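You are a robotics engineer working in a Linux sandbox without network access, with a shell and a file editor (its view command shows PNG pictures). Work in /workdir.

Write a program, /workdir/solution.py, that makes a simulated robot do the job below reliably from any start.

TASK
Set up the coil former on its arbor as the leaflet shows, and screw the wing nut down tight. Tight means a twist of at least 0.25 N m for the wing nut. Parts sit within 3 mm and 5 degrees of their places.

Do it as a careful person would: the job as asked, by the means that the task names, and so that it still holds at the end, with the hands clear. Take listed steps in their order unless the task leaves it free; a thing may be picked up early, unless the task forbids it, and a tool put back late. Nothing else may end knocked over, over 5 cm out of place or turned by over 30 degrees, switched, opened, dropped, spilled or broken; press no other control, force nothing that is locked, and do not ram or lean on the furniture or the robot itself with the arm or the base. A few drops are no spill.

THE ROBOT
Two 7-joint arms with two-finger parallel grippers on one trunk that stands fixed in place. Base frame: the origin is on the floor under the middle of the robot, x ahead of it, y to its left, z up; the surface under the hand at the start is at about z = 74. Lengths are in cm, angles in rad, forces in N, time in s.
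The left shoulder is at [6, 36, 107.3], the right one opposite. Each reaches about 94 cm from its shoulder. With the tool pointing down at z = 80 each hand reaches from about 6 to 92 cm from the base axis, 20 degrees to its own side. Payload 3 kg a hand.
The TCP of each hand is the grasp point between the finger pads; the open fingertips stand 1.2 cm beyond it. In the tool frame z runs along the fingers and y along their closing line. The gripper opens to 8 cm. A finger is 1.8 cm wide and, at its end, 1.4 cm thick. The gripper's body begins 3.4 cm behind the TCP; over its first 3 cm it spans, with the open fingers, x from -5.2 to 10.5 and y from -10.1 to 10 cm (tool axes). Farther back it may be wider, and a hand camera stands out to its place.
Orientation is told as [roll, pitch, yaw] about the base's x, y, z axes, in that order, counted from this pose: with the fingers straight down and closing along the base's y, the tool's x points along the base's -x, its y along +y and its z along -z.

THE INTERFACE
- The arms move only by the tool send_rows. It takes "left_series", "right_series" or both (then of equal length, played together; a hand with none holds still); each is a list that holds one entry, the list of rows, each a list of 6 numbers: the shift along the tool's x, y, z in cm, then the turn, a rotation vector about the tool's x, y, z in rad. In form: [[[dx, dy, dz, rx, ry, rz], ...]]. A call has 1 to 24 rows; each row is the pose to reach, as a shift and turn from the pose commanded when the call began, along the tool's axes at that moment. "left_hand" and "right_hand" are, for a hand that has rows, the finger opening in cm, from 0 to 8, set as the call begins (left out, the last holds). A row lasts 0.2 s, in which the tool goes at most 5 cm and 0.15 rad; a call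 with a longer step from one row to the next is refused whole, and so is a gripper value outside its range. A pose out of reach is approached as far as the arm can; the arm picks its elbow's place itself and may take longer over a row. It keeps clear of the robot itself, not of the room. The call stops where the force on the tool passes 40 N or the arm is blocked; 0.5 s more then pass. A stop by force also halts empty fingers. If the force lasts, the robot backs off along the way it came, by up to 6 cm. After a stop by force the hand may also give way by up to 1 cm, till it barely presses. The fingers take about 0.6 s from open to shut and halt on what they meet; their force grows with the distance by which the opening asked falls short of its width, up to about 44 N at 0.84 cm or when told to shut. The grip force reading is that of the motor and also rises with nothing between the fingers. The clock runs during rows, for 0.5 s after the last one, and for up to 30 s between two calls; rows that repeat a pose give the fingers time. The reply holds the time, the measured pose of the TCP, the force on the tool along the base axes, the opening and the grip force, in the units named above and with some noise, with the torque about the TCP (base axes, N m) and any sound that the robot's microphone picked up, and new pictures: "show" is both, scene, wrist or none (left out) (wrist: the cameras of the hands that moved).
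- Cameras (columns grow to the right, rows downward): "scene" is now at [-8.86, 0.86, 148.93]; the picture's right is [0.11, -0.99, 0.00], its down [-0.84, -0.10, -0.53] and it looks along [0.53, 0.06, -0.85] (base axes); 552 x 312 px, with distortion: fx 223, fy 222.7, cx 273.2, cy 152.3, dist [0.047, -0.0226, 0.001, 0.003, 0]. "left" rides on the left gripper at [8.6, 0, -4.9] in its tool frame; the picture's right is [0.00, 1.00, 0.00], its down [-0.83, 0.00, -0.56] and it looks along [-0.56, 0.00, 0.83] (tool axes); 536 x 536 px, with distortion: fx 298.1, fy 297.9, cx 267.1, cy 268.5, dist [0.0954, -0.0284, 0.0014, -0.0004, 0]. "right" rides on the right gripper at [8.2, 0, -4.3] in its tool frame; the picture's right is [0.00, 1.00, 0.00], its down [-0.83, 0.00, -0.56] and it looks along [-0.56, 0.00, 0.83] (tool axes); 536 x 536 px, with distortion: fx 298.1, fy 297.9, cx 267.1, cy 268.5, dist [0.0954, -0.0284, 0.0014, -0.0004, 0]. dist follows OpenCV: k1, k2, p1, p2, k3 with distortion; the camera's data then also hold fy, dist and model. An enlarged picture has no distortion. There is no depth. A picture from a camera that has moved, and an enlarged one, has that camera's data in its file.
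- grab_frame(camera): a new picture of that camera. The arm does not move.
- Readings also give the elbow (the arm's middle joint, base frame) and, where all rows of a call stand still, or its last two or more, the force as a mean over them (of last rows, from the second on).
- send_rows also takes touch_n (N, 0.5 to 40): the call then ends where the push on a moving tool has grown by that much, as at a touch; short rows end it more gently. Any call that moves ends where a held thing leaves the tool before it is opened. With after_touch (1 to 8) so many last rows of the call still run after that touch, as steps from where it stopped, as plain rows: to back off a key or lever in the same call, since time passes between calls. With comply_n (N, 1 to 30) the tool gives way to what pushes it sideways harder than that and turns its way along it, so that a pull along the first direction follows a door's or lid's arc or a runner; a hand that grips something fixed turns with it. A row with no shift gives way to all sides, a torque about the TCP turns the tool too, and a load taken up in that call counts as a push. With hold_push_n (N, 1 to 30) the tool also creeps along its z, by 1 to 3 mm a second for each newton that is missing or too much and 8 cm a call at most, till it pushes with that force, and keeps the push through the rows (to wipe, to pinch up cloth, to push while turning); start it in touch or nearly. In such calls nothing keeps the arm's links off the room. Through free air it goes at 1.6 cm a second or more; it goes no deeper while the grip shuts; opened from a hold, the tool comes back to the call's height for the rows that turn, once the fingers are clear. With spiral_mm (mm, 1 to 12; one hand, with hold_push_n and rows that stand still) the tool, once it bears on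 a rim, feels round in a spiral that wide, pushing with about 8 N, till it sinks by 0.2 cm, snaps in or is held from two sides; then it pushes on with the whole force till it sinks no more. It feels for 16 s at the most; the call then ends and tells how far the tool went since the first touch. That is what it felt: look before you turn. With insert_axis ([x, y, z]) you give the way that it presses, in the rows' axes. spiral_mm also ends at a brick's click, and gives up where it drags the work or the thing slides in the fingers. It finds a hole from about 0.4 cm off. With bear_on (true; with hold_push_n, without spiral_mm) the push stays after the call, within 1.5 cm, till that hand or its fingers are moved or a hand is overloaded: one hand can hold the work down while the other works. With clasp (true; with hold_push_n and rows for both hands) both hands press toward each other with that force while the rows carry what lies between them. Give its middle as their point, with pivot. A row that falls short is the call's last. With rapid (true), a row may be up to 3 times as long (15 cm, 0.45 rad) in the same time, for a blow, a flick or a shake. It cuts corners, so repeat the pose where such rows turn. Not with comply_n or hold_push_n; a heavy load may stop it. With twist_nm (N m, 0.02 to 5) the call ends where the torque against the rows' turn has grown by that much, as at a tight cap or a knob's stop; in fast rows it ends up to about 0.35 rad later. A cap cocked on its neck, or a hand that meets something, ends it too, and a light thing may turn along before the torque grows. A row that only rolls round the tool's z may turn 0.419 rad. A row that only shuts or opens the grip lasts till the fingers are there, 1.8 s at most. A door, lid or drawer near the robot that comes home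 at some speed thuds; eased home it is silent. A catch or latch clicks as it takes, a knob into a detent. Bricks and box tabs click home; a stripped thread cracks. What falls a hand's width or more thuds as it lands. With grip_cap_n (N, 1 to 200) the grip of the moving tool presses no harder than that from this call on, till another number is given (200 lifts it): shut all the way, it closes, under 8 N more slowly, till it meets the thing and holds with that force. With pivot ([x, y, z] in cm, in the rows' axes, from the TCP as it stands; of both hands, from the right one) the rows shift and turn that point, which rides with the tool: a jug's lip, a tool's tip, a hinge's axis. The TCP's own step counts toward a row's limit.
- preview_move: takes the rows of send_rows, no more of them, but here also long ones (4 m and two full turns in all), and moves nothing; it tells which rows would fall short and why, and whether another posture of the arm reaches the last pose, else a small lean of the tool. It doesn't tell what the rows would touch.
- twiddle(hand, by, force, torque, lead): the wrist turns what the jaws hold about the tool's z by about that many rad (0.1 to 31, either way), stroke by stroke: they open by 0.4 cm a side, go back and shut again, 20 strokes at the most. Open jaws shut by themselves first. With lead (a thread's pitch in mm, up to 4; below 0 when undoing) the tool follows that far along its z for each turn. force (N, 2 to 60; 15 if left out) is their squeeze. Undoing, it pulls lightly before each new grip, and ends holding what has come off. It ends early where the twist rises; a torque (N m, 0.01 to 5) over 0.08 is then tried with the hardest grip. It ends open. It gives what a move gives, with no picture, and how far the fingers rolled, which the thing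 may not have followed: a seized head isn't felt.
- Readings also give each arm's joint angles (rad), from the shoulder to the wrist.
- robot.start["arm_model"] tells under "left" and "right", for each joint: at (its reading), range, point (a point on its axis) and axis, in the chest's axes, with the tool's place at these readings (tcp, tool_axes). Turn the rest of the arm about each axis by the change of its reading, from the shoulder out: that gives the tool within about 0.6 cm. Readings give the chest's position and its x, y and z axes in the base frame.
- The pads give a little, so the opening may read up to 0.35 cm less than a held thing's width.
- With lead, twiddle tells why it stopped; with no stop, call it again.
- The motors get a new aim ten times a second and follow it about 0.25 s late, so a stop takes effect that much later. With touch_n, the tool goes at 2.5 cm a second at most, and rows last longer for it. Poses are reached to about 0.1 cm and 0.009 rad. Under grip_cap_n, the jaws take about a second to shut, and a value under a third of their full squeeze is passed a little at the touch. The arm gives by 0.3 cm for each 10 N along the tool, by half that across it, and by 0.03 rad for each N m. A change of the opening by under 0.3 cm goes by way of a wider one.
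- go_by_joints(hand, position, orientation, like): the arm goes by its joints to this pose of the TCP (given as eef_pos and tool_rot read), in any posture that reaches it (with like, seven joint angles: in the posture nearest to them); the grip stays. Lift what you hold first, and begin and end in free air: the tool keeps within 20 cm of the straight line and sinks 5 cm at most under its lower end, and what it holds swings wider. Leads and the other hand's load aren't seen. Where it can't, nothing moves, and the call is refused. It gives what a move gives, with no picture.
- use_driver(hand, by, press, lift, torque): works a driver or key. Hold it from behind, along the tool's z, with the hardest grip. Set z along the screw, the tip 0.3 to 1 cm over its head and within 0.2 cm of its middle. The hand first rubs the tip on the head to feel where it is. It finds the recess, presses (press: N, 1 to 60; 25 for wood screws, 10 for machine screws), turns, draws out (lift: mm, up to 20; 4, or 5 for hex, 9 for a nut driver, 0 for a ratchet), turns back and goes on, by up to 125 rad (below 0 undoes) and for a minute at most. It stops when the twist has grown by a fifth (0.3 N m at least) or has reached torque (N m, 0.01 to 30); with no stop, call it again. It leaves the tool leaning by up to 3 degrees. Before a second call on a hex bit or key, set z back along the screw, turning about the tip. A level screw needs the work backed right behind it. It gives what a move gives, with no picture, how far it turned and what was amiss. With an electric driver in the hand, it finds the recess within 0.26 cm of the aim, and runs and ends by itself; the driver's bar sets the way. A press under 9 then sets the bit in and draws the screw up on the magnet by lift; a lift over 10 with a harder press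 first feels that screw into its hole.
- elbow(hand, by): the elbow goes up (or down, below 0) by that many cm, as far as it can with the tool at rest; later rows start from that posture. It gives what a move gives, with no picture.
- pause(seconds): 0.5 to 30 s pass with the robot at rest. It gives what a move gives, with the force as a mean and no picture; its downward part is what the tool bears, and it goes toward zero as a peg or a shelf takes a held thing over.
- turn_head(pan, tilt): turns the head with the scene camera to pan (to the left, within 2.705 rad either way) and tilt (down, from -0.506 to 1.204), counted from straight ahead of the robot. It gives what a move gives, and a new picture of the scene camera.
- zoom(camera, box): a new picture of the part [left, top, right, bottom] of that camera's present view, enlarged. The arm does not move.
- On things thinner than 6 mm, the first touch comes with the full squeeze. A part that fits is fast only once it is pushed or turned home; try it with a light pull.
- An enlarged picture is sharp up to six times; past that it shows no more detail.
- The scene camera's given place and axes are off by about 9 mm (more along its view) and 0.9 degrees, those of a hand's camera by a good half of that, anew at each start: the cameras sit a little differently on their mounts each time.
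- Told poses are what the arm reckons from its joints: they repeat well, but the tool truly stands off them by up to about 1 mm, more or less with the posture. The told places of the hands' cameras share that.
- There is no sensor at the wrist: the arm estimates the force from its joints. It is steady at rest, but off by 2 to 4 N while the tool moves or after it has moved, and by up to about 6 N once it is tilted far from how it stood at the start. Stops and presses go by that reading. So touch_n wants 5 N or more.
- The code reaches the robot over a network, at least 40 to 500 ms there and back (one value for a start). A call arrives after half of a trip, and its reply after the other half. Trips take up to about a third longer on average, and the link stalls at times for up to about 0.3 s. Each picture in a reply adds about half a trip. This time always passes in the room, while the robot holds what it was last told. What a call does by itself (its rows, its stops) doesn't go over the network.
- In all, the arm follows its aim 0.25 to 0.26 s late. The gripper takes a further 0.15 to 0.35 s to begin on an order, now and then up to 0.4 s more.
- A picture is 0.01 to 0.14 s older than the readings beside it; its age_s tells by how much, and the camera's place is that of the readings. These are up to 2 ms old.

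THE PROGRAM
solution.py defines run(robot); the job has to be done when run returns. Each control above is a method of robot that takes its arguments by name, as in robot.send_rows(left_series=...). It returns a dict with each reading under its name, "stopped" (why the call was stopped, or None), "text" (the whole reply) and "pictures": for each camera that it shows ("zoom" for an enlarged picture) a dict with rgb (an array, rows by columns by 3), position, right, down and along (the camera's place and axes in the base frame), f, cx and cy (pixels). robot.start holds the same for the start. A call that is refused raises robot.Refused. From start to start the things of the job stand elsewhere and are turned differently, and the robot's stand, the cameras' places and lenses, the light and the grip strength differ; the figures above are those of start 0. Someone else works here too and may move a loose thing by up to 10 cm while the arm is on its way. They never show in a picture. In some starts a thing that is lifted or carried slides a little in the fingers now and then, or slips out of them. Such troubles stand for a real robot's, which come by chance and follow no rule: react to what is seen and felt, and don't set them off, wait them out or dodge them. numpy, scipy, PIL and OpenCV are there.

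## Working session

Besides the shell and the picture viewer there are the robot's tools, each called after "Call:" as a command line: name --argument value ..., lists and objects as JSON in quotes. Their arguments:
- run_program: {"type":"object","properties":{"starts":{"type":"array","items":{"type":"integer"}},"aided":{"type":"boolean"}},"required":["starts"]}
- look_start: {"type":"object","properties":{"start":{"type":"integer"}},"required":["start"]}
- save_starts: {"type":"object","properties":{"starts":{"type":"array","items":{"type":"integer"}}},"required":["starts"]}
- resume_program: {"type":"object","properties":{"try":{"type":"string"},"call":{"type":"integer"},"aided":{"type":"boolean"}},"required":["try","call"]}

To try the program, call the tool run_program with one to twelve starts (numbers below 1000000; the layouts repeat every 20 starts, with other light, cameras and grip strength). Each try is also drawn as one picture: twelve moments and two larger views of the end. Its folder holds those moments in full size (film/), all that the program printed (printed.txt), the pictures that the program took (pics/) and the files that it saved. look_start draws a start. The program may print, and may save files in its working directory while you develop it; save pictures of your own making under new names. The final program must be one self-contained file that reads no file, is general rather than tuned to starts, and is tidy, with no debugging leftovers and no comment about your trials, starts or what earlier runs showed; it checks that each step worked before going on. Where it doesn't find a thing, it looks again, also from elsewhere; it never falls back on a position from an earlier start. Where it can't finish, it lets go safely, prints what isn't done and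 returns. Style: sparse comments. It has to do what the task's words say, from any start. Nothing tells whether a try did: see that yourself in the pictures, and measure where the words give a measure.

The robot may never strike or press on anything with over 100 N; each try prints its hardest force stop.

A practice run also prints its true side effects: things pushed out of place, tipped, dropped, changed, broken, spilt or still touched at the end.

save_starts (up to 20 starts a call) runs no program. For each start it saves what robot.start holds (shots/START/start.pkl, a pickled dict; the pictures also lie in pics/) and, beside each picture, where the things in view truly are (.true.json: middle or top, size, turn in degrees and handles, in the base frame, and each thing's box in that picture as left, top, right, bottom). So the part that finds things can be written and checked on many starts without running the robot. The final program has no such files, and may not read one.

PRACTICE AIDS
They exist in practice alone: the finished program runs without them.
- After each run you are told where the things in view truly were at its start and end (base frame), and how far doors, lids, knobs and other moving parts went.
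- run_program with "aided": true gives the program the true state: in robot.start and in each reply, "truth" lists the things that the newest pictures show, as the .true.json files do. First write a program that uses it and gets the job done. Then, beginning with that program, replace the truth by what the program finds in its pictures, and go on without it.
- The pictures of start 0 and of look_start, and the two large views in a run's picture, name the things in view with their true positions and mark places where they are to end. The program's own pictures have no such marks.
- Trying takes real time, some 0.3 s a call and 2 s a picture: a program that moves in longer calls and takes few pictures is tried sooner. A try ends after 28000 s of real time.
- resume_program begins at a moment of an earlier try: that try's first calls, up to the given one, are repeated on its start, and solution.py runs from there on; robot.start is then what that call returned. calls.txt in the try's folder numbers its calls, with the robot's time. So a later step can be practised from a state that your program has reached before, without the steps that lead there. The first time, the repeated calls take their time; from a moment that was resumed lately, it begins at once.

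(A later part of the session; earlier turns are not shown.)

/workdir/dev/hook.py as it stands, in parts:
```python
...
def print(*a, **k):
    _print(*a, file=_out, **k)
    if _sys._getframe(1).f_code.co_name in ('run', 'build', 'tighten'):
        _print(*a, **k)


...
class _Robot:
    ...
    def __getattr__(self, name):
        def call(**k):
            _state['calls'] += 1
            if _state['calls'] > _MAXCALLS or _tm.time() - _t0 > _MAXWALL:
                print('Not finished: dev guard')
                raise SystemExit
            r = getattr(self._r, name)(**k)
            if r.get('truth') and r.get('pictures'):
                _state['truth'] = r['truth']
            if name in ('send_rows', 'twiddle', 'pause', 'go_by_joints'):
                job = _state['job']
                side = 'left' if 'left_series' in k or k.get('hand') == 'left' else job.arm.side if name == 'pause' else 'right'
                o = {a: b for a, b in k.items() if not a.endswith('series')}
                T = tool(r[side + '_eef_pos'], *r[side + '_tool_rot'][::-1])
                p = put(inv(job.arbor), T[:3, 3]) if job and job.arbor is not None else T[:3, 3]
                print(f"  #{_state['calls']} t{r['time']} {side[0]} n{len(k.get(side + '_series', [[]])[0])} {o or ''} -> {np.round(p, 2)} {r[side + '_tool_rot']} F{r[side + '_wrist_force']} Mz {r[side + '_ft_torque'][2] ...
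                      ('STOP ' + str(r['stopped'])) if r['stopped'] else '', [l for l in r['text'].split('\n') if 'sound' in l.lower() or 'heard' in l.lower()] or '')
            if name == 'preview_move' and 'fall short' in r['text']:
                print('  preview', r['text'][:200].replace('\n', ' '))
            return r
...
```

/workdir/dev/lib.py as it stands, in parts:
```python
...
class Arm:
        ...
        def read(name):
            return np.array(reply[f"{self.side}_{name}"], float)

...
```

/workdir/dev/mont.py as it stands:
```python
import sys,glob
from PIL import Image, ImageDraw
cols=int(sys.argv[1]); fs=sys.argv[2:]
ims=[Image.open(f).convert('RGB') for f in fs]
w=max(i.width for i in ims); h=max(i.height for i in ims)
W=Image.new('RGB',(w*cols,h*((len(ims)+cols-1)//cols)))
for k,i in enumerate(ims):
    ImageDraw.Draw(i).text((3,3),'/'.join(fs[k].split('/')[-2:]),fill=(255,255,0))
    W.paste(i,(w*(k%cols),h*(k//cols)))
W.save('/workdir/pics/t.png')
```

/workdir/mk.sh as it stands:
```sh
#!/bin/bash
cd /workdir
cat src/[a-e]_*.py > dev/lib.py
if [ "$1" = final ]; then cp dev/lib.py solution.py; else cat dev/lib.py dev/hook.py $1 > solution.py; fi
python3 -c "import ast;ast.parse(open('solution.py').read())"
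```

Call:
run_program --starts '[40,41,42,43,44,45,46,47,48,49,50,51]'

```text
start 40: the program ran to its end; ended at 530 s after 310 calls; force stops 0; side effects: none; picture: runs/029_start40/film.png
truly, at the start (base frame, cm): former cheek middle [29.2, 18.9, 75.9], turned -75.0 degrees; large former block middle [27.2, -18.4, 74.8], turned -7.0 degrees; former cheek middle [37.6, 21.5, 75.9], turned -73.0 degrees; small former block middle [28.3, 3.8, 74.8], turned 55.0 degrees; former cheek middle [46.0, 24.2, 75.9], turned -71.0 degrees; clamp collar middle [53.6, 3.3, 74.5], turned 94.0 degrees; wing nut middle [41.3, -17.9, 75.2], turned -123.0 degrees; coil former leaflet middle [67.2, 3.8, 87.3], turned -91.0 degrees; cheek rest middle [37.6, 21.5, 74.8], turned -73.0 degrees; scrap tray middle [48.5, 43.0, 75.2], turned -90.0 degrees; clutch spindle middle [46.0, 57.3, 79.6], turned -90.0 degrees; gear cover middle [46.0, 59.0, 79.8], turned -90.0 degrees; stripped gear middle [46.0, 59.7, 78.6], turned -90.0 degrees
truly, at the end (base frame, cm): former cheek middle [46.0, 4.0, 82.6], turned -90.0 degrees; large former block middle [46.0, 4.0, 79.5], turned -90.0 degrees; former cheek middle [46.0, 4.0, 78.4], turned -90.0 degrees; small former block middle [46.0, 4.0, 81.6], turned 90.0 degrees; former cheek middle [46.0, 4.0, 80.5], turned -90.0 degrees; clamp collar middle [46.0, 4.0, 83.4], turned 94.0 degrees; wing nut middle [46.0, 4.0, 85.1], turned -169.0 degrees; gear cover middle [46.0, 59.0, 79.8], turned -90.0 degrees; scrap tray middle [48.5, 43.0, 75.2], turned -90.0 degrees; new gear middle [47.0, 73.5, 77.0], turned -90.0 degrees; gearbox leaflet middle [68.3, 59.0, 87.3], turned -90.0 degrees
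The wing nut took a twist of 0.82 N m.
Done: the former is built and the wing nut is tight.

start 41: the program ran to its end; ended at 439 s after 278 calls; force stops 0; side effects: none; picture: runs/029_start41/film.png
truly, at the start (base frame, cm): former cheek middle [43.9, 28.0, 75.9], turned -84.0 degrees; large former block middle [57.4, -7.9, 74.8], turned 113.0 degrees; former cheek middle [52.6, 29.1, 75.9], turned -82.0 degrees; small former block middle [43.2, 7.4, 74.8], turned 4.0 degrees; former cheek middle [61.3, 30.3, 75.9], turned -80.0 degrees; clamp collar middle [52.5, 3.5, 74.5], turned -82.0 degrees; wing nut middle [47.3, -5.3, 75.2], turned -150.0 degrees; cheek rest middle [52.6, 29.1, 74.8], turned -82.0 degrees; scrap tray middle [58.5, 53.0, 75.2], turned -90.0 degrees; gear cover middle [56.0, 69.0, 79.8], turned -90.0 degrees; coil former leaflet middle [78.3, 12.1, 87.3], turned -88.0 degrees; gearbox leaflet middle [78.4, 69.0, 87.3], turned -90.0 degrees
truly, at the end (base frame, cm): former cheek middle [56.0, 14.0, 82.6], turned -90.0 degrees; large former block middle [56.0, 14.0, 79.5], turned 90.0 degrees; former cheek middle [56.0, 14.0, 78.4], turned -90.0 degrees; small former block middle [56.0, 14.0, 81.6], turned -90.0 degrees; former cheek middle [56.0, 14.0, 80.5], turned -90.0 degrees; clamp collar middle [56.0, 14.0, 83.4], turned -82.0 degrees; wing nut middle [56.0, 14.0, 85.1], turned 178.0 degrees; gear cover middle [56.0, 69.0, 79.8], turned -90.0 degrees; scrap tray middle [58.5, 53.0, 75.2], turned -90.0 degrees
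Trouble: row 1 steps farther than a row can; nothing moved.
The wing nut took a twist of 0.82 N m.
Done: the former is built and the wing nut is tight.

start 42: the program ran to its end; ended at 497 s after 328 calls; force stops 0; side effects: none; picture: runs/029_start42/film.png
truly, at the start (base frame, cm): former cheek middle [34.8, 9.8, 75.9], turned -94.0 degrees; large former block middle [50.6, -36.2, 74.8], turned -138.0 degrees; former cheek middle [43.6, 9.4, 75.9], turned -92.0 degrees; small former block middle [42.0, -17.3, 74.8], turned 46.0 degrees; former cheek middle [52.4, 9.1, 75.9], turned -90.0 degrees; clamp collar middle [38.5, -5.6, 74.5], turned -14.0 degrees; wing nut middle [47.2, 0.7, 75.2], turned 170.0 degrees; coil former leaflet middle [73.5, -8.3, 87.3], turned -92.0 degrees; scrap tray middle [53.5, 28.0, 75.2], turned -90.0 degrees; clutch spindle middle [51.0, 42.3, 79.6], turned -90.0 degrees; gear cover middle [51.0, 44.0, 79.8], turned -90.0 degrees; cheek rest middle [43.6, 9.4, 74.8], turned -92.0 degrees; stripped gear middle [51.0, 44.7, 78.6], turned -90.0 degrees; gearbox leaflet middle [73.4, 44.0, 87.3], turned -90.0 degrees
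truly, at the end (base frame, cm): former cheek middle [51.0, -11.0, 82.6], turned -90.0 degrees; large former block middle [51.0, -11.0, 79.5], turned -90.0 degrees; former cheek middle [51.0, -11.0, 80.5], turned -90.0 degrees; small former block middle [51.0, -11.0, 81.6], turned 90.0 degrees; former cheek middle [51.0, -11.0, 78.4], turned -90.0 degrees; clamp collar middle [51.0, -11.0, 83.4], turned -16.0 degrees; wing nut middle [51.0, -11.0, 85.1], turned 108.0 degrees; gear cover middle [51.0, 44.0, 79.8], turned -90.0 degrees; clutch spindle middle [51.0, 42.3, 79.6], turned -90.0 degrees; stripped gear middle [51.0, 44.7, 78.6], turned -90.0 degrees; new gear middle [52.0, 58.5, 77.0], turned -90.0 degrees; gear block middle [52.0, 58.5, 74.9], turned -90.0 degrees
Trouble: the small block is not where it was.
Trouble: the small block slipped out of the fingers.
The wing nut took a twist of 0.57 N m.
Done: the former is built and the wing nut is tight.

start 43: the program ran to its end; ended at 550 s after 284 calls; force stops 0; side effects: none; picture: runs/029_start43/film.png
truly, at the start (base frame, cm): former cheek middle [33.7, 24.5, 75.9], turned -78.0 degrees; large former block middle [46.9, -11.8, 74.8], turned -77.0 degrees; former cheek middle [42.3, 26.6, 75.9], turned -76.0 degrees; small former block middle [27.4, 9.9, 74.8], turned 114.0 degrees; former cheek middle [50.8, 28.8, 75.9], turned -74.0 degrees; clamp collar middle [41.0, -1.9, 74.5], turned 91.0 degrees; wing nut middle [35.2, -6.0, 75.2], turned -91.0 degrees; coil former leaflet middle [67.5, 9.2, 87.3], turned -91.0 degrees; clutch spindle middle [46.0, 62.3, 79.6], turned -90.0 degrees; gear cover middle [46.0, 64.0, 79.8], turned -90.0 degrees; scrap tray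 middle [48.5, 48.0, 75.2], turned -90.0 degrees; stripped gear middle [46.0, 64.7, 78.6], turned -90.0 degrees; gearbox leaflet middle [68.4, 64.0, 87.3], turned -90.0 degrees; cheek rest middle [42.3, 26.6, 74.8], turned -76.0 degrees; new gear middle [47.0, 78.5, 77.0], turned -90.0 degrees; gear block middle [47.0, 78.5, 74.9], turned -90.0 degrees
truly, at the end (base frame, cm): former cheek middle [46.0, 9.0, 80.5], turned -90.0 degrees; large former block middle [46.0, 9.0, 79.5], turned -90.0 degrees; former cheek middle [46.0, 9.0, 78.4], turned -90.0 degrees; small former block middle [46.0, 9.0, 81.6], turned 90.0 degrees; former cheek middle [46.0, 9.0, 82.6], turned -90.0 degrees; clamp collar middle [46.0, 9.0, 83.4], turned 90.0 degrees; wing nut middle [46.0, 9.0, 85.1], turned -178.0 degrees; clutch spindle middle [46.0, 62.3, 79.6], turned -90.0 degrees; gear cover middle [46.0, 64.0, 79.8], turned -90.0 degrees; scrap tray middle [48.5, 48.0, 75.2], turned -90.0 degrees; cheek rest middle [42.3, 26.6, 74.8], turned -76.0 degrees
Trouble: the small block is not where it was.
The wing nut took a twist of 0.92 N m.
Done: the former is built and the wing nut is tight.

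start 44: the program ran to its end; ended at 507 s after 254 calls; force stops 0; side effects: none; picture: runs/029_start44/film.png
truly, at the start (base frame, cm): former cheek middle [28.1, 26.5, 75.9], turned -108.0 degrees; large former block middle [38.0, -6.2, 74.8], turned -156.0 degrees; former cheek middle [36.5, 24.0, 75.9], turned -106.0 degrees; small former block middle [29.9, 3.5, 74.8], turned -16.0 degrees; former cheek middle [45.0, 21.6, 75.9], turned -104.0 degrees; clamp collar middle [32.4, 10.7, 74.5], turned -151.0 degrees; wing nut middle [26.6, -19.7, 75.2], turned 64.0 degrees; coil former leaflet middle [68.7, 1.5, 87.3], turned -91.0 degrees; clutch spindle middle [46.0, 57.3, 79.6], turned -90.0 degrees; gearbox leaflet middle [68.4, 59.0, 87.3], turned -90.0 degrees; gear cover middle [46.0, 59.0, 79.8], turned -90.0 degrees; scrap tray middle [48.5, 43.0, 75.2], turned -90.0 degrees; stripped gear middle [46.0, 59.7, 78.6], turned -90.0 degrees; cheek rest middle [36.5, 24.0, 74.8], turned -106.0 degrees
truly, at the end (base frame, cm): former cheek middle [46.0, 4.0, 82.6], turned -90.0 degrees; large former block middle [46.0, 4.0, 79.5], turned -90.0 degrees; former cheek middle [46.0, 4.0, 80.5], turned -90.0 degrees; small former block middle [46.0, 4.0, 81.6], turned -90.0 degrees; former cheek middle [46.0, 4.0, 78.4], turned -90.0 degrees; clamp collar middle [46.0, 4.0, 83.4], turned -151.0 degrees; wing nut middle [46.0, 4.0, 85.1], turned 4.0 degrees; gear cover middle [46.0, 59.0, 79.8], turned -90.0 degrees; clutch spindle middle [46.0, 57.3, 79.6], turned -90.0 degrees; scrap tray middle [48.5, 43.0, 75.2], turned -90.0 degrees; new gear middle [47.0, 73.5, 77.0], turned -90.0 degrees
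The wing nut took a twist of 0.79 N m.
Done: the former is built and the wing nut is tight.

start 45: the program ran to its end; ended at 573 s after 372 calls; force stops 0; side effects: none; picture: runs/029_start45/film.png
truly, at the start (base frame, cm): former cheek middle [38.4, 17.7, 75.9], turned -118.0 degrees; large former block middle [35.3, -4.2, 74.8], turned 113.0 degrees; former cheek middle [46.3, 13.8, 75.9], turned -116.0 degrees; small former block middle [44.3, -9.2, 74.8], turned -143.0 degrees; former cheek middle [54.1, 9.8, 75.9], turned -114.0 degrees; clamp collar middle [42.2, -18.2, 74.5], turned 112.0 degrees; wing nut middle [55.8, -20.7, 75.2], turned 62.0 degrees; scrap tray middle [53.5, 33.0, 75.2], turned -90.0 degrees; cheek rest middle [46.3, 13.8, 74.8], turned -116.0 degrees; clutch spindle middle [51.0, 47.3, 79.6], turned -90.0 degrees; gear cover middle [51.0, 49.0, 79.8], turned -90.0 degrees; gearbox leaflet middle [73.4, 49.0, 87.3], turned -90.0 degrees; coil former leaflet middle [72.6, -3.9, 87.3], turned -92.0 degrees
truly, at the end (base frame, cm): former cheek middle [51.0, -6.0, 82.6], turned -90.0 degrees; large former block middle [51.0, -6.0, 79.5], turned 90.0 degrees; former cheek middle [51.0, -6.0, 80.5], turned -90.0 degrees; small former block middle [51.0, -6.0, 81.6], turned -90.0 degrees; former cheek middle [51.0, -6.0, 78.4], turned -90.0 degrees; clamp collar middle [51.0, -6.0, 83.4], turned 112.0 degrees; wing nut middle [51.0, -6.0, 85.1], turned -1.0 degrees; gear cover middle [51.0, 49.0, 79.8], turned -90.0 degrees; clutch spindle middle [51.0, 47.3, 79.6], turned -90.0 degrees; new gear middle [52.0, 63.5, 77.0], turned -90.0 degrees; gear block middle [52.0, 63.5, 74.9], turned -90.0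 degrees; scrap tray middle [53.5, 33.0, 75.2], turned -90.0 degrees
Trouble: the cheek slipped out of the fingers.
Trouble: the small block slipped out of the fingers.
Trouble: the wing nut slipped out of the fingers.
The wing nut took a twist of 0.61 N m.
Done: the former is built and the wing nut is tight.

start 46: the program ran to its end; ended at 424 s after 260 calls; force stops 0; side effects: none; picture: runs/029_start46/film.png
truly, at the start (base frame, cm): former cheek middle [38.9, 25.7, 75.9], turned -96.0 degrees; large former block middle [43.5, 13.0, 74.8], turned -74.0 degrees; former cheek middle [47.7, 25.1, 75.9], turned -94.0 degrees; small former block middle [43.8, -2.3, 74.8], turned 115.0 degrees; former cheek middle [56.5, 24.5, 75.9], turned -92.0 degrees; clamp collar middle [36.4, 7.4, 74.5], turned 64.0 degrees; wing nut middle [33.9, -6.4, 75.2], turned -46.0 degrees; scrap tray middle [53.5, 48.0, 75.2], turned -90.0 degrees; coil former leaflet middle [72.4, 10.3, 87.3], turned -91.0 degrees; cheek rest middle [47.7, 25.1, 74.8], turned -94.0 degrees; clutch spindle middle [51.0, 62.3, 79.6], turned -90.0 degrees; gear cover middle [51.0, 64.0, 79.8], turned -90.0 degrees; stripped gear middle [51.0, 64.7, 78.6], turned -90.0 degrees
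truly, at the end (base frame, cm): former cheek middle [51.0, 9.0, 82.6], turned -90.0 degrees; large former block middle [51.0, 9.0, 79.5], turned -90.0 degrees; former cheek middle [51.0, 9.0, 78.4], turned -90.0 degrees; small former block middle [51.0, 9.0, 81.6], turned 90.0 degrees; former cheek middle [51.0, 9.0, 80.5], turned -90.0 degrees; clamp collar middle [51.0, 9.0, 83.4], turned 64.0 degrees; wing nut middle [51.0, 9.0, 85.1], turned -123.0 degrees; gear cover middle [51.0, 64.0, 79.8], turned -90.0 degrees; scrap tray middle [53.5, 48.0, 75.2], turned -90.0 degrees
The wing nut took a twist of 0.67 N m.
Done: the former is built and the wing nut is tight.

start 47: the program ran to its end; ended at 445 s after 258 calls; force stops 0; side effects: none; picture: runs/029_start47/film.png
truly, at the start (base frame, cm): former cheek middle [32.8, 16.8, 75.9], turned -92.0 degrees; large former block middle [46.2, -23.9, 74.8], turned 178.0 degrees; former cheek middle [41.6, 16.8, 75.9], turned -90.0 degrees; small former block middle [46.8, -15.7, 74.8], turned -29.0 degrees; former cheek middle [50.4, 16.8, 75.9], turned -88.0 degrees; clamp collar middle [57.8, -13.5, 74.5], turned 40.0 degrees; wing nut middle [37.2, -15.8, 75.2], turned -125.0 degrees; coil former leaflet middle [72.4, 0.5, 87.3], turned -89.0 degrees; clutch spindle middle [51.0, 52.3, 79.6], turned -90.0 degrees; gear cover middle [51.0, 54.0, 79.8], turned -90.0 degrees; scrap tray middle [53.5, 38.0, 75.2], turned -90.0 degrees; stripped gear middle [51.0, 54.7, 78.6], turned -90.0 degrees; gearbox leaflet middle [73.3, 54.0, 87.3], turned -90.0 degrees; cheek rest middle [41.6, 16.8, 74.8], turned -90.0 degrees
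truly, at the end (base frame, cm): former cheek middle [51.0, -1.0, 82.6], turned -90.0 degrees; large former block middle [51.0, -1.0, 79.5], turned -90.0 degrees; former cheek middle [51.0, -1.0, 80.5], turned -90.0 degrees; small former block middle [51.0, -1.0, 81.6], turned -90.0 degrees; former cheek middle [51.0, -1.0, 78.4], turned -90.0 degrees; clamp collar middle [51.0, -1.0, 83.4], turned 40.0 degrees; wing nut middle [51.0, -1.0, 85.1], turned 169.0 degrees; gear cover middle [51.0, 54.0, 79.8], turned -90.0 degrees; scrap tray middle [53.5, 38.0, 75.2], turned -90.0 degrees; new gear middle [52.0, 68.5, 77.0], turned -90.0 degrees; gear block middle [52.0, 68.5, 74.9], turned -90.0 degrees
The wing nut took a twist of 0.98 N m.
Done: the former is built and the wing nut is tight.

start 48: the program ran to its end; ended at 478 s after 296 calls; force stops 0; side effects: none; picture: runs/029_start48/film.png
truly, at the start (base frame, cm): former cheek middle [34.8, 23.1, 75.9], turned -72.0 degrees; large former block middle [36.8, 2.6, 74.8], turned 155.0 degrees; former cheek middle [43.1, 26.1, 75.9], turned -70.0 degrees; small former block middle [46.1, -8.5, 74.8], turned 54.0 degrees; former cheek middle [51.4, 29.0, 75.9], turned -68.0 degrees; clamp collar middle [57.6, 5.9, 74.5], turned 96.0 degrees; wing nut middle [36.7, 11.6, 75.2], turned -162.0 degrees; coil former leaflet middle [72.9, 10.6, 87.3], turned -87.0 degrees; scrap tray middle [53.5, 48.0, 75.2], turned -90.0 degrees; cheek rest middle [43.1, 26.1, 74.8], turned -70.0 degrees; clutch spindle middle [51.0, 62.3, 79.6], turned -90.0 degrees; gear cover middle [51.0, 64.0, 79.8], turned -90.0 degrees; stripped gear middle [51.0, 64.7, 78.6], turned -90.0 degrees
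truly, at the end (base frame, cm): former cheek middle [51.0, 9.0, 82.6], turned -90.0 degrees; large former block middle [51.0, 9.0, 79.5], turned 90.0 degrees; former cheek middle [51.0, 9.0, 78.4], turned -90.0 degrees; small former block middle [51.0, 9.0, 81.6], turned 90.0 degrees; former cheek middle [51.0, 9.0, 80.5], turned -90.0 degrees; clamp collar middle [51.0, 9.0, 83.4], turned 52.0 degrees; wing nut middle [51.0, 9.0, 85.1], turned -173.0 degrees; gear cover middle [51.0, 64.0, 79.8], turned -90.0 degrees; scrap tray middle [53.5, 48.0, 75.2], turned -90.0 degrees
The wing nut took a twist of 0.69 N m.
Done: the former is built and the wing nut is tight.

start 49: the program ran to its end; ended at 931 s after 480 calls; force stops 2, the hardest at 40 N; side effects: none; picture: runs/029_start49/film.png
truly, at the start (base frame, cm): former cheek middle [29.1, 16.0, 75.9], turned -106.0 degrees; large former block middle [36.2, -6.1, 74.8], turned -70.0 degrees; former cheek middle [37.7, 13.8, 75.9], turned -104.0 degrees; small former block middle [46.2, -26.2, 74.8], turned 109.0 degrees; former cheek middle [46.2, 11.6, 75.9], turned -102.0 degrees; clamp collar middle [33.3, -22.9, 74.5], turned -76.0 degrees; wing nut middle [54.0, -2.4, 75.2], turned 55.0 degrees; clutch spindle middle [46.0, 47.3, 79.6], turned -90.0 degrees; gear cover middle [46.0, 49.0, 79.8], turned -90.0 degrees; scrap tray middle [48.5, 33.0, 75.2], turned -90.0 degrees; stripped gear middle [46.0, 49.7, 78.6], turned -90.0 degrees; gearbox leaflet middle [68.4, 49.0, 87.3], turned -90.0 degrees; coil former leaflet middle [68.1, -2.7, 87.3], turned -90.0 degrees; cheek rest middle [37.7, 13.8, 74.8], turned -104.0 degrees; new gear middle [47.0, 63.5, 77.0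], turned -90.0 degrees; gear block middle [47.0, 63.5, 74.9], turned -90.0 degrees
truly, at the end (base frame, cm): former cheek middle [46.0, -6.0, 82.6], turned -90.0 degrees; large former block middle [46.0, -6.0, 79.5], turned -90.0 degrees; former cheek middle [46.0, -6.0, 80.5], turned -90.0 degrees; small former block middle [46.0, -6.0, 81.6], turned 90.0 degrees; former cheek middle [46.0, -6.0, 78.4], turned -90.0 degrees; clamp collar middle [46.0, -6.0, 83.4], turned -76.0 degrees; wing nut middle [46.0, -6.0, 85.1], turned -26.0 degrees; gear cover middle [46.0, 49.0, 79.8], turned -90.0 degrees; new gear middle [47.0, 63.5, 77.0], turned -90.0 degrees; gear block middle [47.0, 63.5, 74.9], turned -90.0 degrees; scrap tray middle [48.5, 33.0, 75.2], turned -90.0 degrees; gearbox leaflet middle [68.4, 49.0, 87.3], turned -90.0 degrees
Trouble: the cheek does not sit in the fingers as it should.
Trouble: the cheek slipped out of the fingers.
Trouble: the cheek slipped out of the fingers.
Trouble: the small block does not sit in the fingers as it should.
The wing nut took a twist of 0.68 N m.
Done: the former is built and the wing nut is tight.

start 50: the program ran to its end; ended at 572 s after 341 calls; force stops 0; side effects: none; picture: runs/029_start50/film.png
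truly, at the start (base frame, cm): former cheek middle [56.8, 17.1, 75.9], turned -72.0 degrees; large former block middle [60.2, 5.4, 74.8], turned 167.0 degrees; former cheek middle [65.1, 20.1, 75.9], turned -70.0 degrees; small former block middle [59.5, -19.4, 74.8], turned -39.0 degrees; former cheek middle [73.4, 23.0, 75.9], turned -68.0 degrees; clamp collar middle [73.9, -12.7, 74.5], turned 1.0 degrees; wing nut middle [68.8, -22.0, 75.2], turned 67.0 degrees; scrap tray middle [73.5, 38.0, 75.2], turned -90.0 degrees; cheek rest middle [65.1, 20.1, 74.8], turned -70.0 degrees; clutch spindle middle [71.0, 52.3, 79.6], turned -90.0 degrees; gear cover middle [71.0, 54.0, 79.8], turned -90.0 degrees; stripped gear middle [71.0, 54.7, 78.6], turned -90.0 degrees; coil former leaflet middle [93.8, -2.9, 87.3], turned -89.0 degrees; gearbox leaflet middle [93.4, 54.0, 87.3], turned -90.0 degrees
truly, at the end (base frame, cm): former cheek middle [71.0, -1.0, 80.5], turned -90.0 degrees; large former block middle [71.0, -1.0, 79.5], turned 90.0 degrees; former cheek middle [71.0, -1.0, 78.4], turned -89.0 degrees; small former block middle [71.0, -1.0, 81.6], turned -90.0 degrees; former cheek middle [71.0, -1.0, 82.6], turned -90.0 degrees; clamp collar middle [71.0, -1.0, 83.4], turned 1.0 degrees; wing nut middle [71.0, -1.0, 85.1], turned -11.0 degrees
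The wing nut took a twist of 0.40 N m.
The wing nut took a twist of 0.66 N m.
Done: the former is built and the wing nut is tight.

start 51: the program ran to its end; ended at 500 s after 305 calls; force stops 0; side effects: none; picture: runs/029_start51/film.png
truly, at the start (base frame, cm): former cheek middle [38.0, 14.1, 75.9], turned -89.0 degrees; large former block middle [44.1, -24.0, 74.8], turned 169.0 degrees; former cheek middle [46.8, 14.5, 75.9], turned -87.0 degrees; small former block middle [58.1, -22.1, 74.8], turned -145.0 degrees; former cheek middle [55.6, 14.9, 75.9], turned -85.0 degrees; clamp collar middle [46.1, 1.0, 74.5], turned 11.0 degrees; wing nut middle [48.3, -11.5, 75.2], turned 23.0 degrees; scrap tray middle [58.5, 38.0, 75.2], turned -90.0 degrees; clutch spindle middle [56.0, 52.3, 79.6], turned -90.0 degrees; gear cover middle [56.0, 54.0, 79.8], turned -90.0 degrees; stripped gear middle [56.0, 54.7, 78.6], turned -90.0 degrees; gearbox leaflet middle [78.4, 54.0, 87.3], turned -90.0 degrees; cheek rest middle [46.8, 14.5, 74.8], turned -87.0 degrees; coil former leaflet middle [78.9, 0.6, 87.3], turned -91.0 degrees
truly, at the end (base frame, cm): former cheek middle [56.0, -1.0, 82.6], turned -90.0 degrees; large former block middle [56.0, -1.0, 79.5], turned -90.0 degrees; former cheek middle [56.0, -1.0, 80.5], turned -90.0 degrees; small former block middle [56.0, -1.0, 81.6], turned -90.0 degrees; former cheek middle [56.0, -1.0, 78.4], turned -90.0 degrees; clamp collar middle [56.0, -1.0, 83.4], turned 11.0 degrees; wing nut middle [56.0, -1.0, 85.1], turned -8.0 degrees; gear cover middle [56.0, 54.0, 79.8], turned -90.0 degrees; clutch spindle middle [56.0, 52.3, 79.6], turned -90.0 degrees
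Trouble: the cheek slipped out of the fingers.
The wing nut took a twist of 0.78 N m.
Done: the former is built and the wing nut is tight.
```

View /workdir/runs/029_start49/film.png

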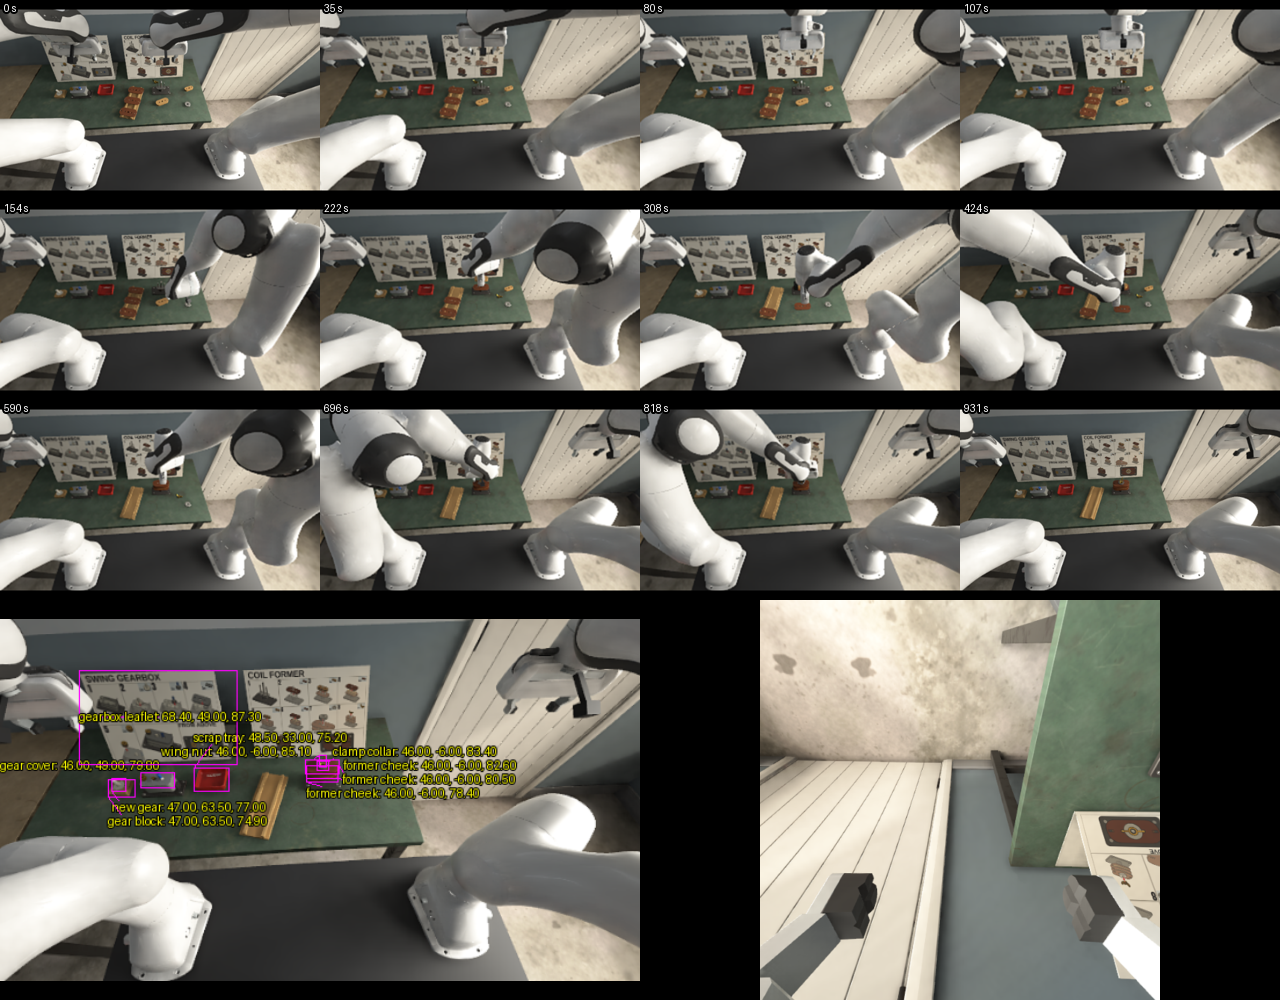

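```bash
cd /workdir; ls runs/029_start41; head -5 runs/029_start41/calls.txt | cut -c1-300; grep -n -i "refus\|farther" runs/029_start41/calls.txt | cut -c1-300; grep -n -i "40 N\|limit" runs/029_start49/calls.txt | cut -c1-300
```

```text
calls.txt
film
film.png
pics
printed.txt
solution.py
1 1.4 s send_rows
2 2.8 s send_rows
3 4.6 s send_rows
4 6.5 s send_rows
5 6.6 s grab_frame
```

```bash
cd /workdir; python3 - <<'EOF'
s = open('dev/hook.py').read()
s = s.replace("            r = getattr(self._r, name)(**k)\n", """            try:
                r = getattr(self._r, name)(**k)
            except self.Refused as e:
                print('Trouble REFUSED', name, [f.name for f in _tb.extract_stack()[-7:-1]], str(k)[:200])
                raise
""")
open('dev/hook.py', 'w').write(s)
EOF
./mk.sh
```

```text
(no output)
```

Call:
run_program --starts '[41,49,50]' --aided true

```text
start 41: the program ran to its end; ended at 437 s after 269 calls; force stops 0; side effects: none; picture: runs/030_start41/film.png
truly, at the start (base frame, cm): former cheek middle [43.9, 28.0, 75.9], turned -84.0 degrees; large former block middle [57.4, -7.9, 74.8], turned 113.0 degrees; former cheek middle [52.6, 29.1, 75.9], turned -82.0 degrees; small former block middle [43.2, 7.4, 74.8], turned 4.0 degrees; former cheek middle [61.3, 30.3, 75.9], turned -80.0 degrees; clamp collar middle [52.5, 3.5, 74.5], turned -82.0 degrees; wing nut middle [47.3, -5.3, 75.2], turned -150.0 degrees; cheek rest middle [52.6, 29.1, 74.8], turned -82.0 degrees; scrap tray middle [58.5, 53.0, 75.2], turned -90.0 degrees; gear cover middle [56.0, 69.0, 79.8], turned -90.0 degrees; coil former leaflet middle [78.3, 12.1, 87.3], turned -88.0 degrees; gearbox leaflet middle [78.4, 69.0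, 87.3], turned -90.0 degrees
truly, at the end (base frame, cm): former cheek middle [56.0, 14.0, 82.6], turned -90.0 degrees; large former block middle [56.0, 14.0, 79.5], turned 90.0 degrees; former cheek middle [56.0, 14.0, 78.4], turned -90.0 degrees; small former block middle [56.0, 14.0, 81.6], turned -90.0 degrees; former cheek middle [56.0, 14.0, 80.5], turned -90.0 degrees; clamp collar middle [56.0, 14.0, 83.4], turned -82.0 degrees; wing nut middle [56.0, 14.0, 85.1], turned 178.0 degrees; gear cover middle [56.0, 69.0, 79.8], turned -90.0 degrees; scrap tray middle [58.5, 53.0, 75.2], turned -90.0 degrees
The wing nut took a twist of 0.60 N m.
Done: the former is built and the wing nut is tight.

start 49: the program ran to its end; ended at 783 s after 393 calls; force stops 0; side effects: none; picture: runs/030_start49/film.png
truly, at the start (base frame, cm): former cheek middle [29.1, 16.0, 75.9], turned -106.0 degrees; large former block middle [36.2, -6.1, 74.8], turned -70.0 degrees; former cheek middle [37.7, 13.8, 75.9], turned -104.0 degrees; small former block middle [46.2, -26.2, 74.8], turned 109.0 degrees; former cheek middle [46.2, 11.6, 75.9], turned -102.0 degrees; clamp collar middle [33.3, -22.9, 74.5], turned -76.0 degrees; wing nut middle [54.0, -2.4, 75.2], turned 55.0 degrees; clutch spindle middle [46.0, 47.3, 79.6], turned -90.0 degrees; gear cover middle [46.0, 49.0, 79.8], turned -90.0 degrees; scrap tray middle [48.5, 33.0, 75.2], turned -90.0 degrees; stripped gear middle [46.0, 49.7, 78.6], turned -90.0 degrees; gearbox leaflet middle [68.4, 49.0, 87.3], turned -90.0 degrees; coil former leaflet middle [68.1, -2.7, 87.3], turned -90.0 degrees; cheek rest middle [37.7, 13.8, 74.8], turned -104.0 degrees; new gear middle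 [47.0, 63.5, 77.0], turned -90.0 degrees; gear block middle [47.0, 63.5, 74.9], turned -90.0 degrees
truly, at the end (base frame, cm): former cheek middle [46.0, -6.0, 82.6], turned -90.0 degrees; large former block middle [46.0, -6.0, 79.5], turned -90.0 degrees; former cheek middle [46.0, -6.0, 80.5], turned -90.0 degrees; small former block middle [46.0, -6.0, 81.6], turned 90.0 degrees; former cheek middle [46.0, -6.0, 78.4], turned -90.0 degrees; clamp collar middle [46.0, -6.0, 83.4], turned -79.0 degrees; wing nut middle [46.0, -6.0, 85.1], turned 13.0 degrees; gear cover middle [46.0, 49.0, 79.8], turned -90.0 degrees; new gear middle [47.0, 63.5, 77.0], turned -90.0 degrees; gear block middle [47.0, 63.5, 74.9], turned -90.0 degrees; scrap tray middle [48.5, 33.0, 75.2], turned -90.0 degrees; gearbox leaflet middle [68.4, 49.0, 87.3], turned -90.0 degrees
Trouble: the large block slipped out of the fingers.
Trouble: the cheek slipped out of the fingers.
The wing nut took a twist of 0.53 N m.
Done: the former is built and the wing nut is tight.

start 50: the program ran to its end; ended at 529 s after 303 calls; force stops 0; side effects: none; picture: runs/030_start50/film.png
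truly, at the start (base frame, cm): former cheek middle [56.8, 17.1, 75.9], turned -72.0 degrees; large former block middle [60.2, 5.4, 74.8], turned 167.0 degrees; former cheek middle [65.1, 20.1, 75.9], turned -70.0 degrees; small former block middle [59.5, -19.4, 74.8], turned -39.0 degrees; former cheek middle [73.4, 23.0, 75.9], turned -68.0 degrees; clamp collar middle [73.9, -12.7, 74.5], turned 1.0 degrees; wing nut middle [68.8, -22.0, 75.2], turned 67.0 degrees; scrap tray middle [73.5, 38.0, 75.2], turned -90.0 degrees; cheek rest middle [65.1, 20.1, 74.8], turned -70.0 degrees; clutch spindle middle [71.0, 52.3, 79.6], turned -90.0 degrees; gear cover middle [71.0, 54.0, 79.8], turned -90.0 degrees; stripped gear middle [71.0, 54.7, 78.6], turned -90.0 degrees; coil former leaflet middle [93.8, -2.9, 87.3], turned -89.0 degrees; gearbox leaflet middle [93.4, 54.0, 87.3], turned -90.0 degrees
truly, at the end (base frame, cm): former cheek middle [71.0, -1.0, 80.5], turned -90.0 degrees; large former block middle [71.0, -1.0, 79.5], turned 90.0 degrees; former cheek middle [71.0, -1.0, 78.4], turned -90.0 degrees; small former block middle [71.0, -1.0, 81.6], turned -90.0 degrees; former cheek middle [71.0, -1.0, 82.6], turned -90.0 degrees; clamp collar middle [71.0, -1.0, 83.4], turned 2.0 degrees; wing nut middle [71.0, -1.0, 85.1], turned -13.0 degrees
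The wing nut took a twist of 0.71 N m.
Done: the former is built and the wing nut is tight.
```

```bash
cd /workdir; f() { awk '{printf "%s", substr($4,1,1)}' $1 | sed 's/z/z /g'; echo; }; f runs/029_start41/calls.txt | fold -w 200; echo; f runs/030_start41/calls.txt | fold -w 200; echo;  f runs/029_start49/calls.txt | fold -w 200; ls runs/029_start49/pics | grep png | tr '\n' ' '
```

```text
ssssgz pssspsgz psz psz psz sspssz psz psz psz psgz z z z z z z sspssz ssz ssz sssssz pssz ssz ssz sssssz pssz ssz ssz sssssz pssz ssz ssz sssssz sssssz pssz ssz ssz sssssz pssz ssz ssz ssssssssssz pp
ssz ssz ssz sssssz ssssssz ssssssz sssssz ssssssssz sssssz sssssz sssssz sssssssz ssssssz sssssz ssssssz sssssz sssssssssssspppspppsss

ssssgz ppsz psz psz psz sspsgz psz psz psz sspsgz z z z z z z sspssz ssz ssz sssssz pssz ssz ssz ssssssz pssz ssz ssz ssssssz pssz ssz ssz ssssssssssz pssz ssz ssz sssssz pssz ssz ssz sssssz ppssz ssz
 ssz ssssz ssssssz ssssssz sssssssz ssssssssz sssssssz sssssz ssssz sssssz ssssssz sssssz sssssssssz sssssz ssssssspppspppsss

ssssgz pssz psz psz psz sspssgz psz psz psz sspsgz z z z z z z psssssspsgz z z z z z ppppsz sz sz pssz ssz spsssspppssz sz sz pssz ssz ssz sssssz pssz ssz ssz sssssz pssz ssz ssz spsssspppssz sz sz ps
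sz sssz ssssssspsgz z z z pppsz sz sz pssz ssz sssssspsgz z z z pppsz sz sz sspssz ssz spsssspppssz sz sz pssz ssz ssz sssssz pssz ssz ssz spsssspppssz sz sz pssz ssz ssz ssssssssz sspssz ssz ssz ssss
sz ssppsssz ssz ssz sssssz pssz ssz ssz ssssz sssssz ssssssz sssssz ssssssz sssssz ssssssz sssssssssz ssssssz sssssz ssssssz ssssssz sssssz ssssssssssssssssssssssssssssssssssspppspppsss
000_left.png 000_right.png 000_scene.png 006_right.png 007_zoom.png 013_zoom.png 017_zoom.png 020_zoom.png 024_zoom.png 032_left.png 033_zoom.png 037_zoom.png 040_zoom.png 044_zoom.png 051_right.png 052_zoom.png 053_zoom.png 054_zoom.png 055_zoom.png 057_zoom.png 058_zoom.png 059_zoom.png 073_right.png 074_zoom.png 075_zoom.png 076_zoom.png 077_zoom.png 078_zoom.png 079_zoom.png 086_zoom.png 089_zoom.png 091_zoom.png 096_zoom.png 100_zoom.png 114_zoom.png 117_zoom.png 119_zoom.png 124_zoom.png 128_zoom.png 131_zoom.png 138_zoom.png 143_zoom.png 146_zoom.png 150_zoom.png 157_zoom.png 161_zoom.png 164_zoom.png 168_zoom.png 181_zoom.png 184_zoom.png 186_zoom.png 190_zoom.png 195_zoom.png 206_right.png 207_zoom.png 208_zoom.png 209_zoom.png 210_zoom.png 216_zoom.png 218_zoom.png 220_zoom.png 225_zoom.png 228_zoom.png 238_right.png 239_zoom.png 240_zoom.png 241_zoom.png 242_zoom.png 247_zoom.png 249_zoom.png 252_zoom.png 259_zoom.png 262_zoom.png 275_zoom.png 277_zoom.png 279_zoom.png 283_zoom.png 287_zoom.png 290_zoom.png 296_zoom.png 301_zoom.png 304_zoom.png 307_zoom.png 320_zoom.png 322_zoom.png 324_zoom.png 328_zoom.png 332_zoom.png 335_zoom.png 344_zoom.png 351_zoom.png 354_zoom.png 357_zoom.png 364_zoom.png 372_zoom.png 375_zoom.png 378_zoom.png 385_zoom.png 389_zoom.png 392_zoom.png 395_zoom.png 401_zoom.png 407_zoom.png 414_zoom.png 421_zoom.png 428_zoom.png 435_zoom.png 442_zoom.png 453_zoom.png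 460_zoom.png 466_zoom.png 474_zoom.png 481_zoom.png 487_zoom.png 
```

```bash
cd /workdir; P=runs/029_start49/pics; python3 dev/mont.py 3 $P/096_zoom.png $P/100_zoom.png $P/168_zoom.png $P/195_zoom.png $P/262_zoom.png $P/307_zoom.png
```

```text
(no output)
```

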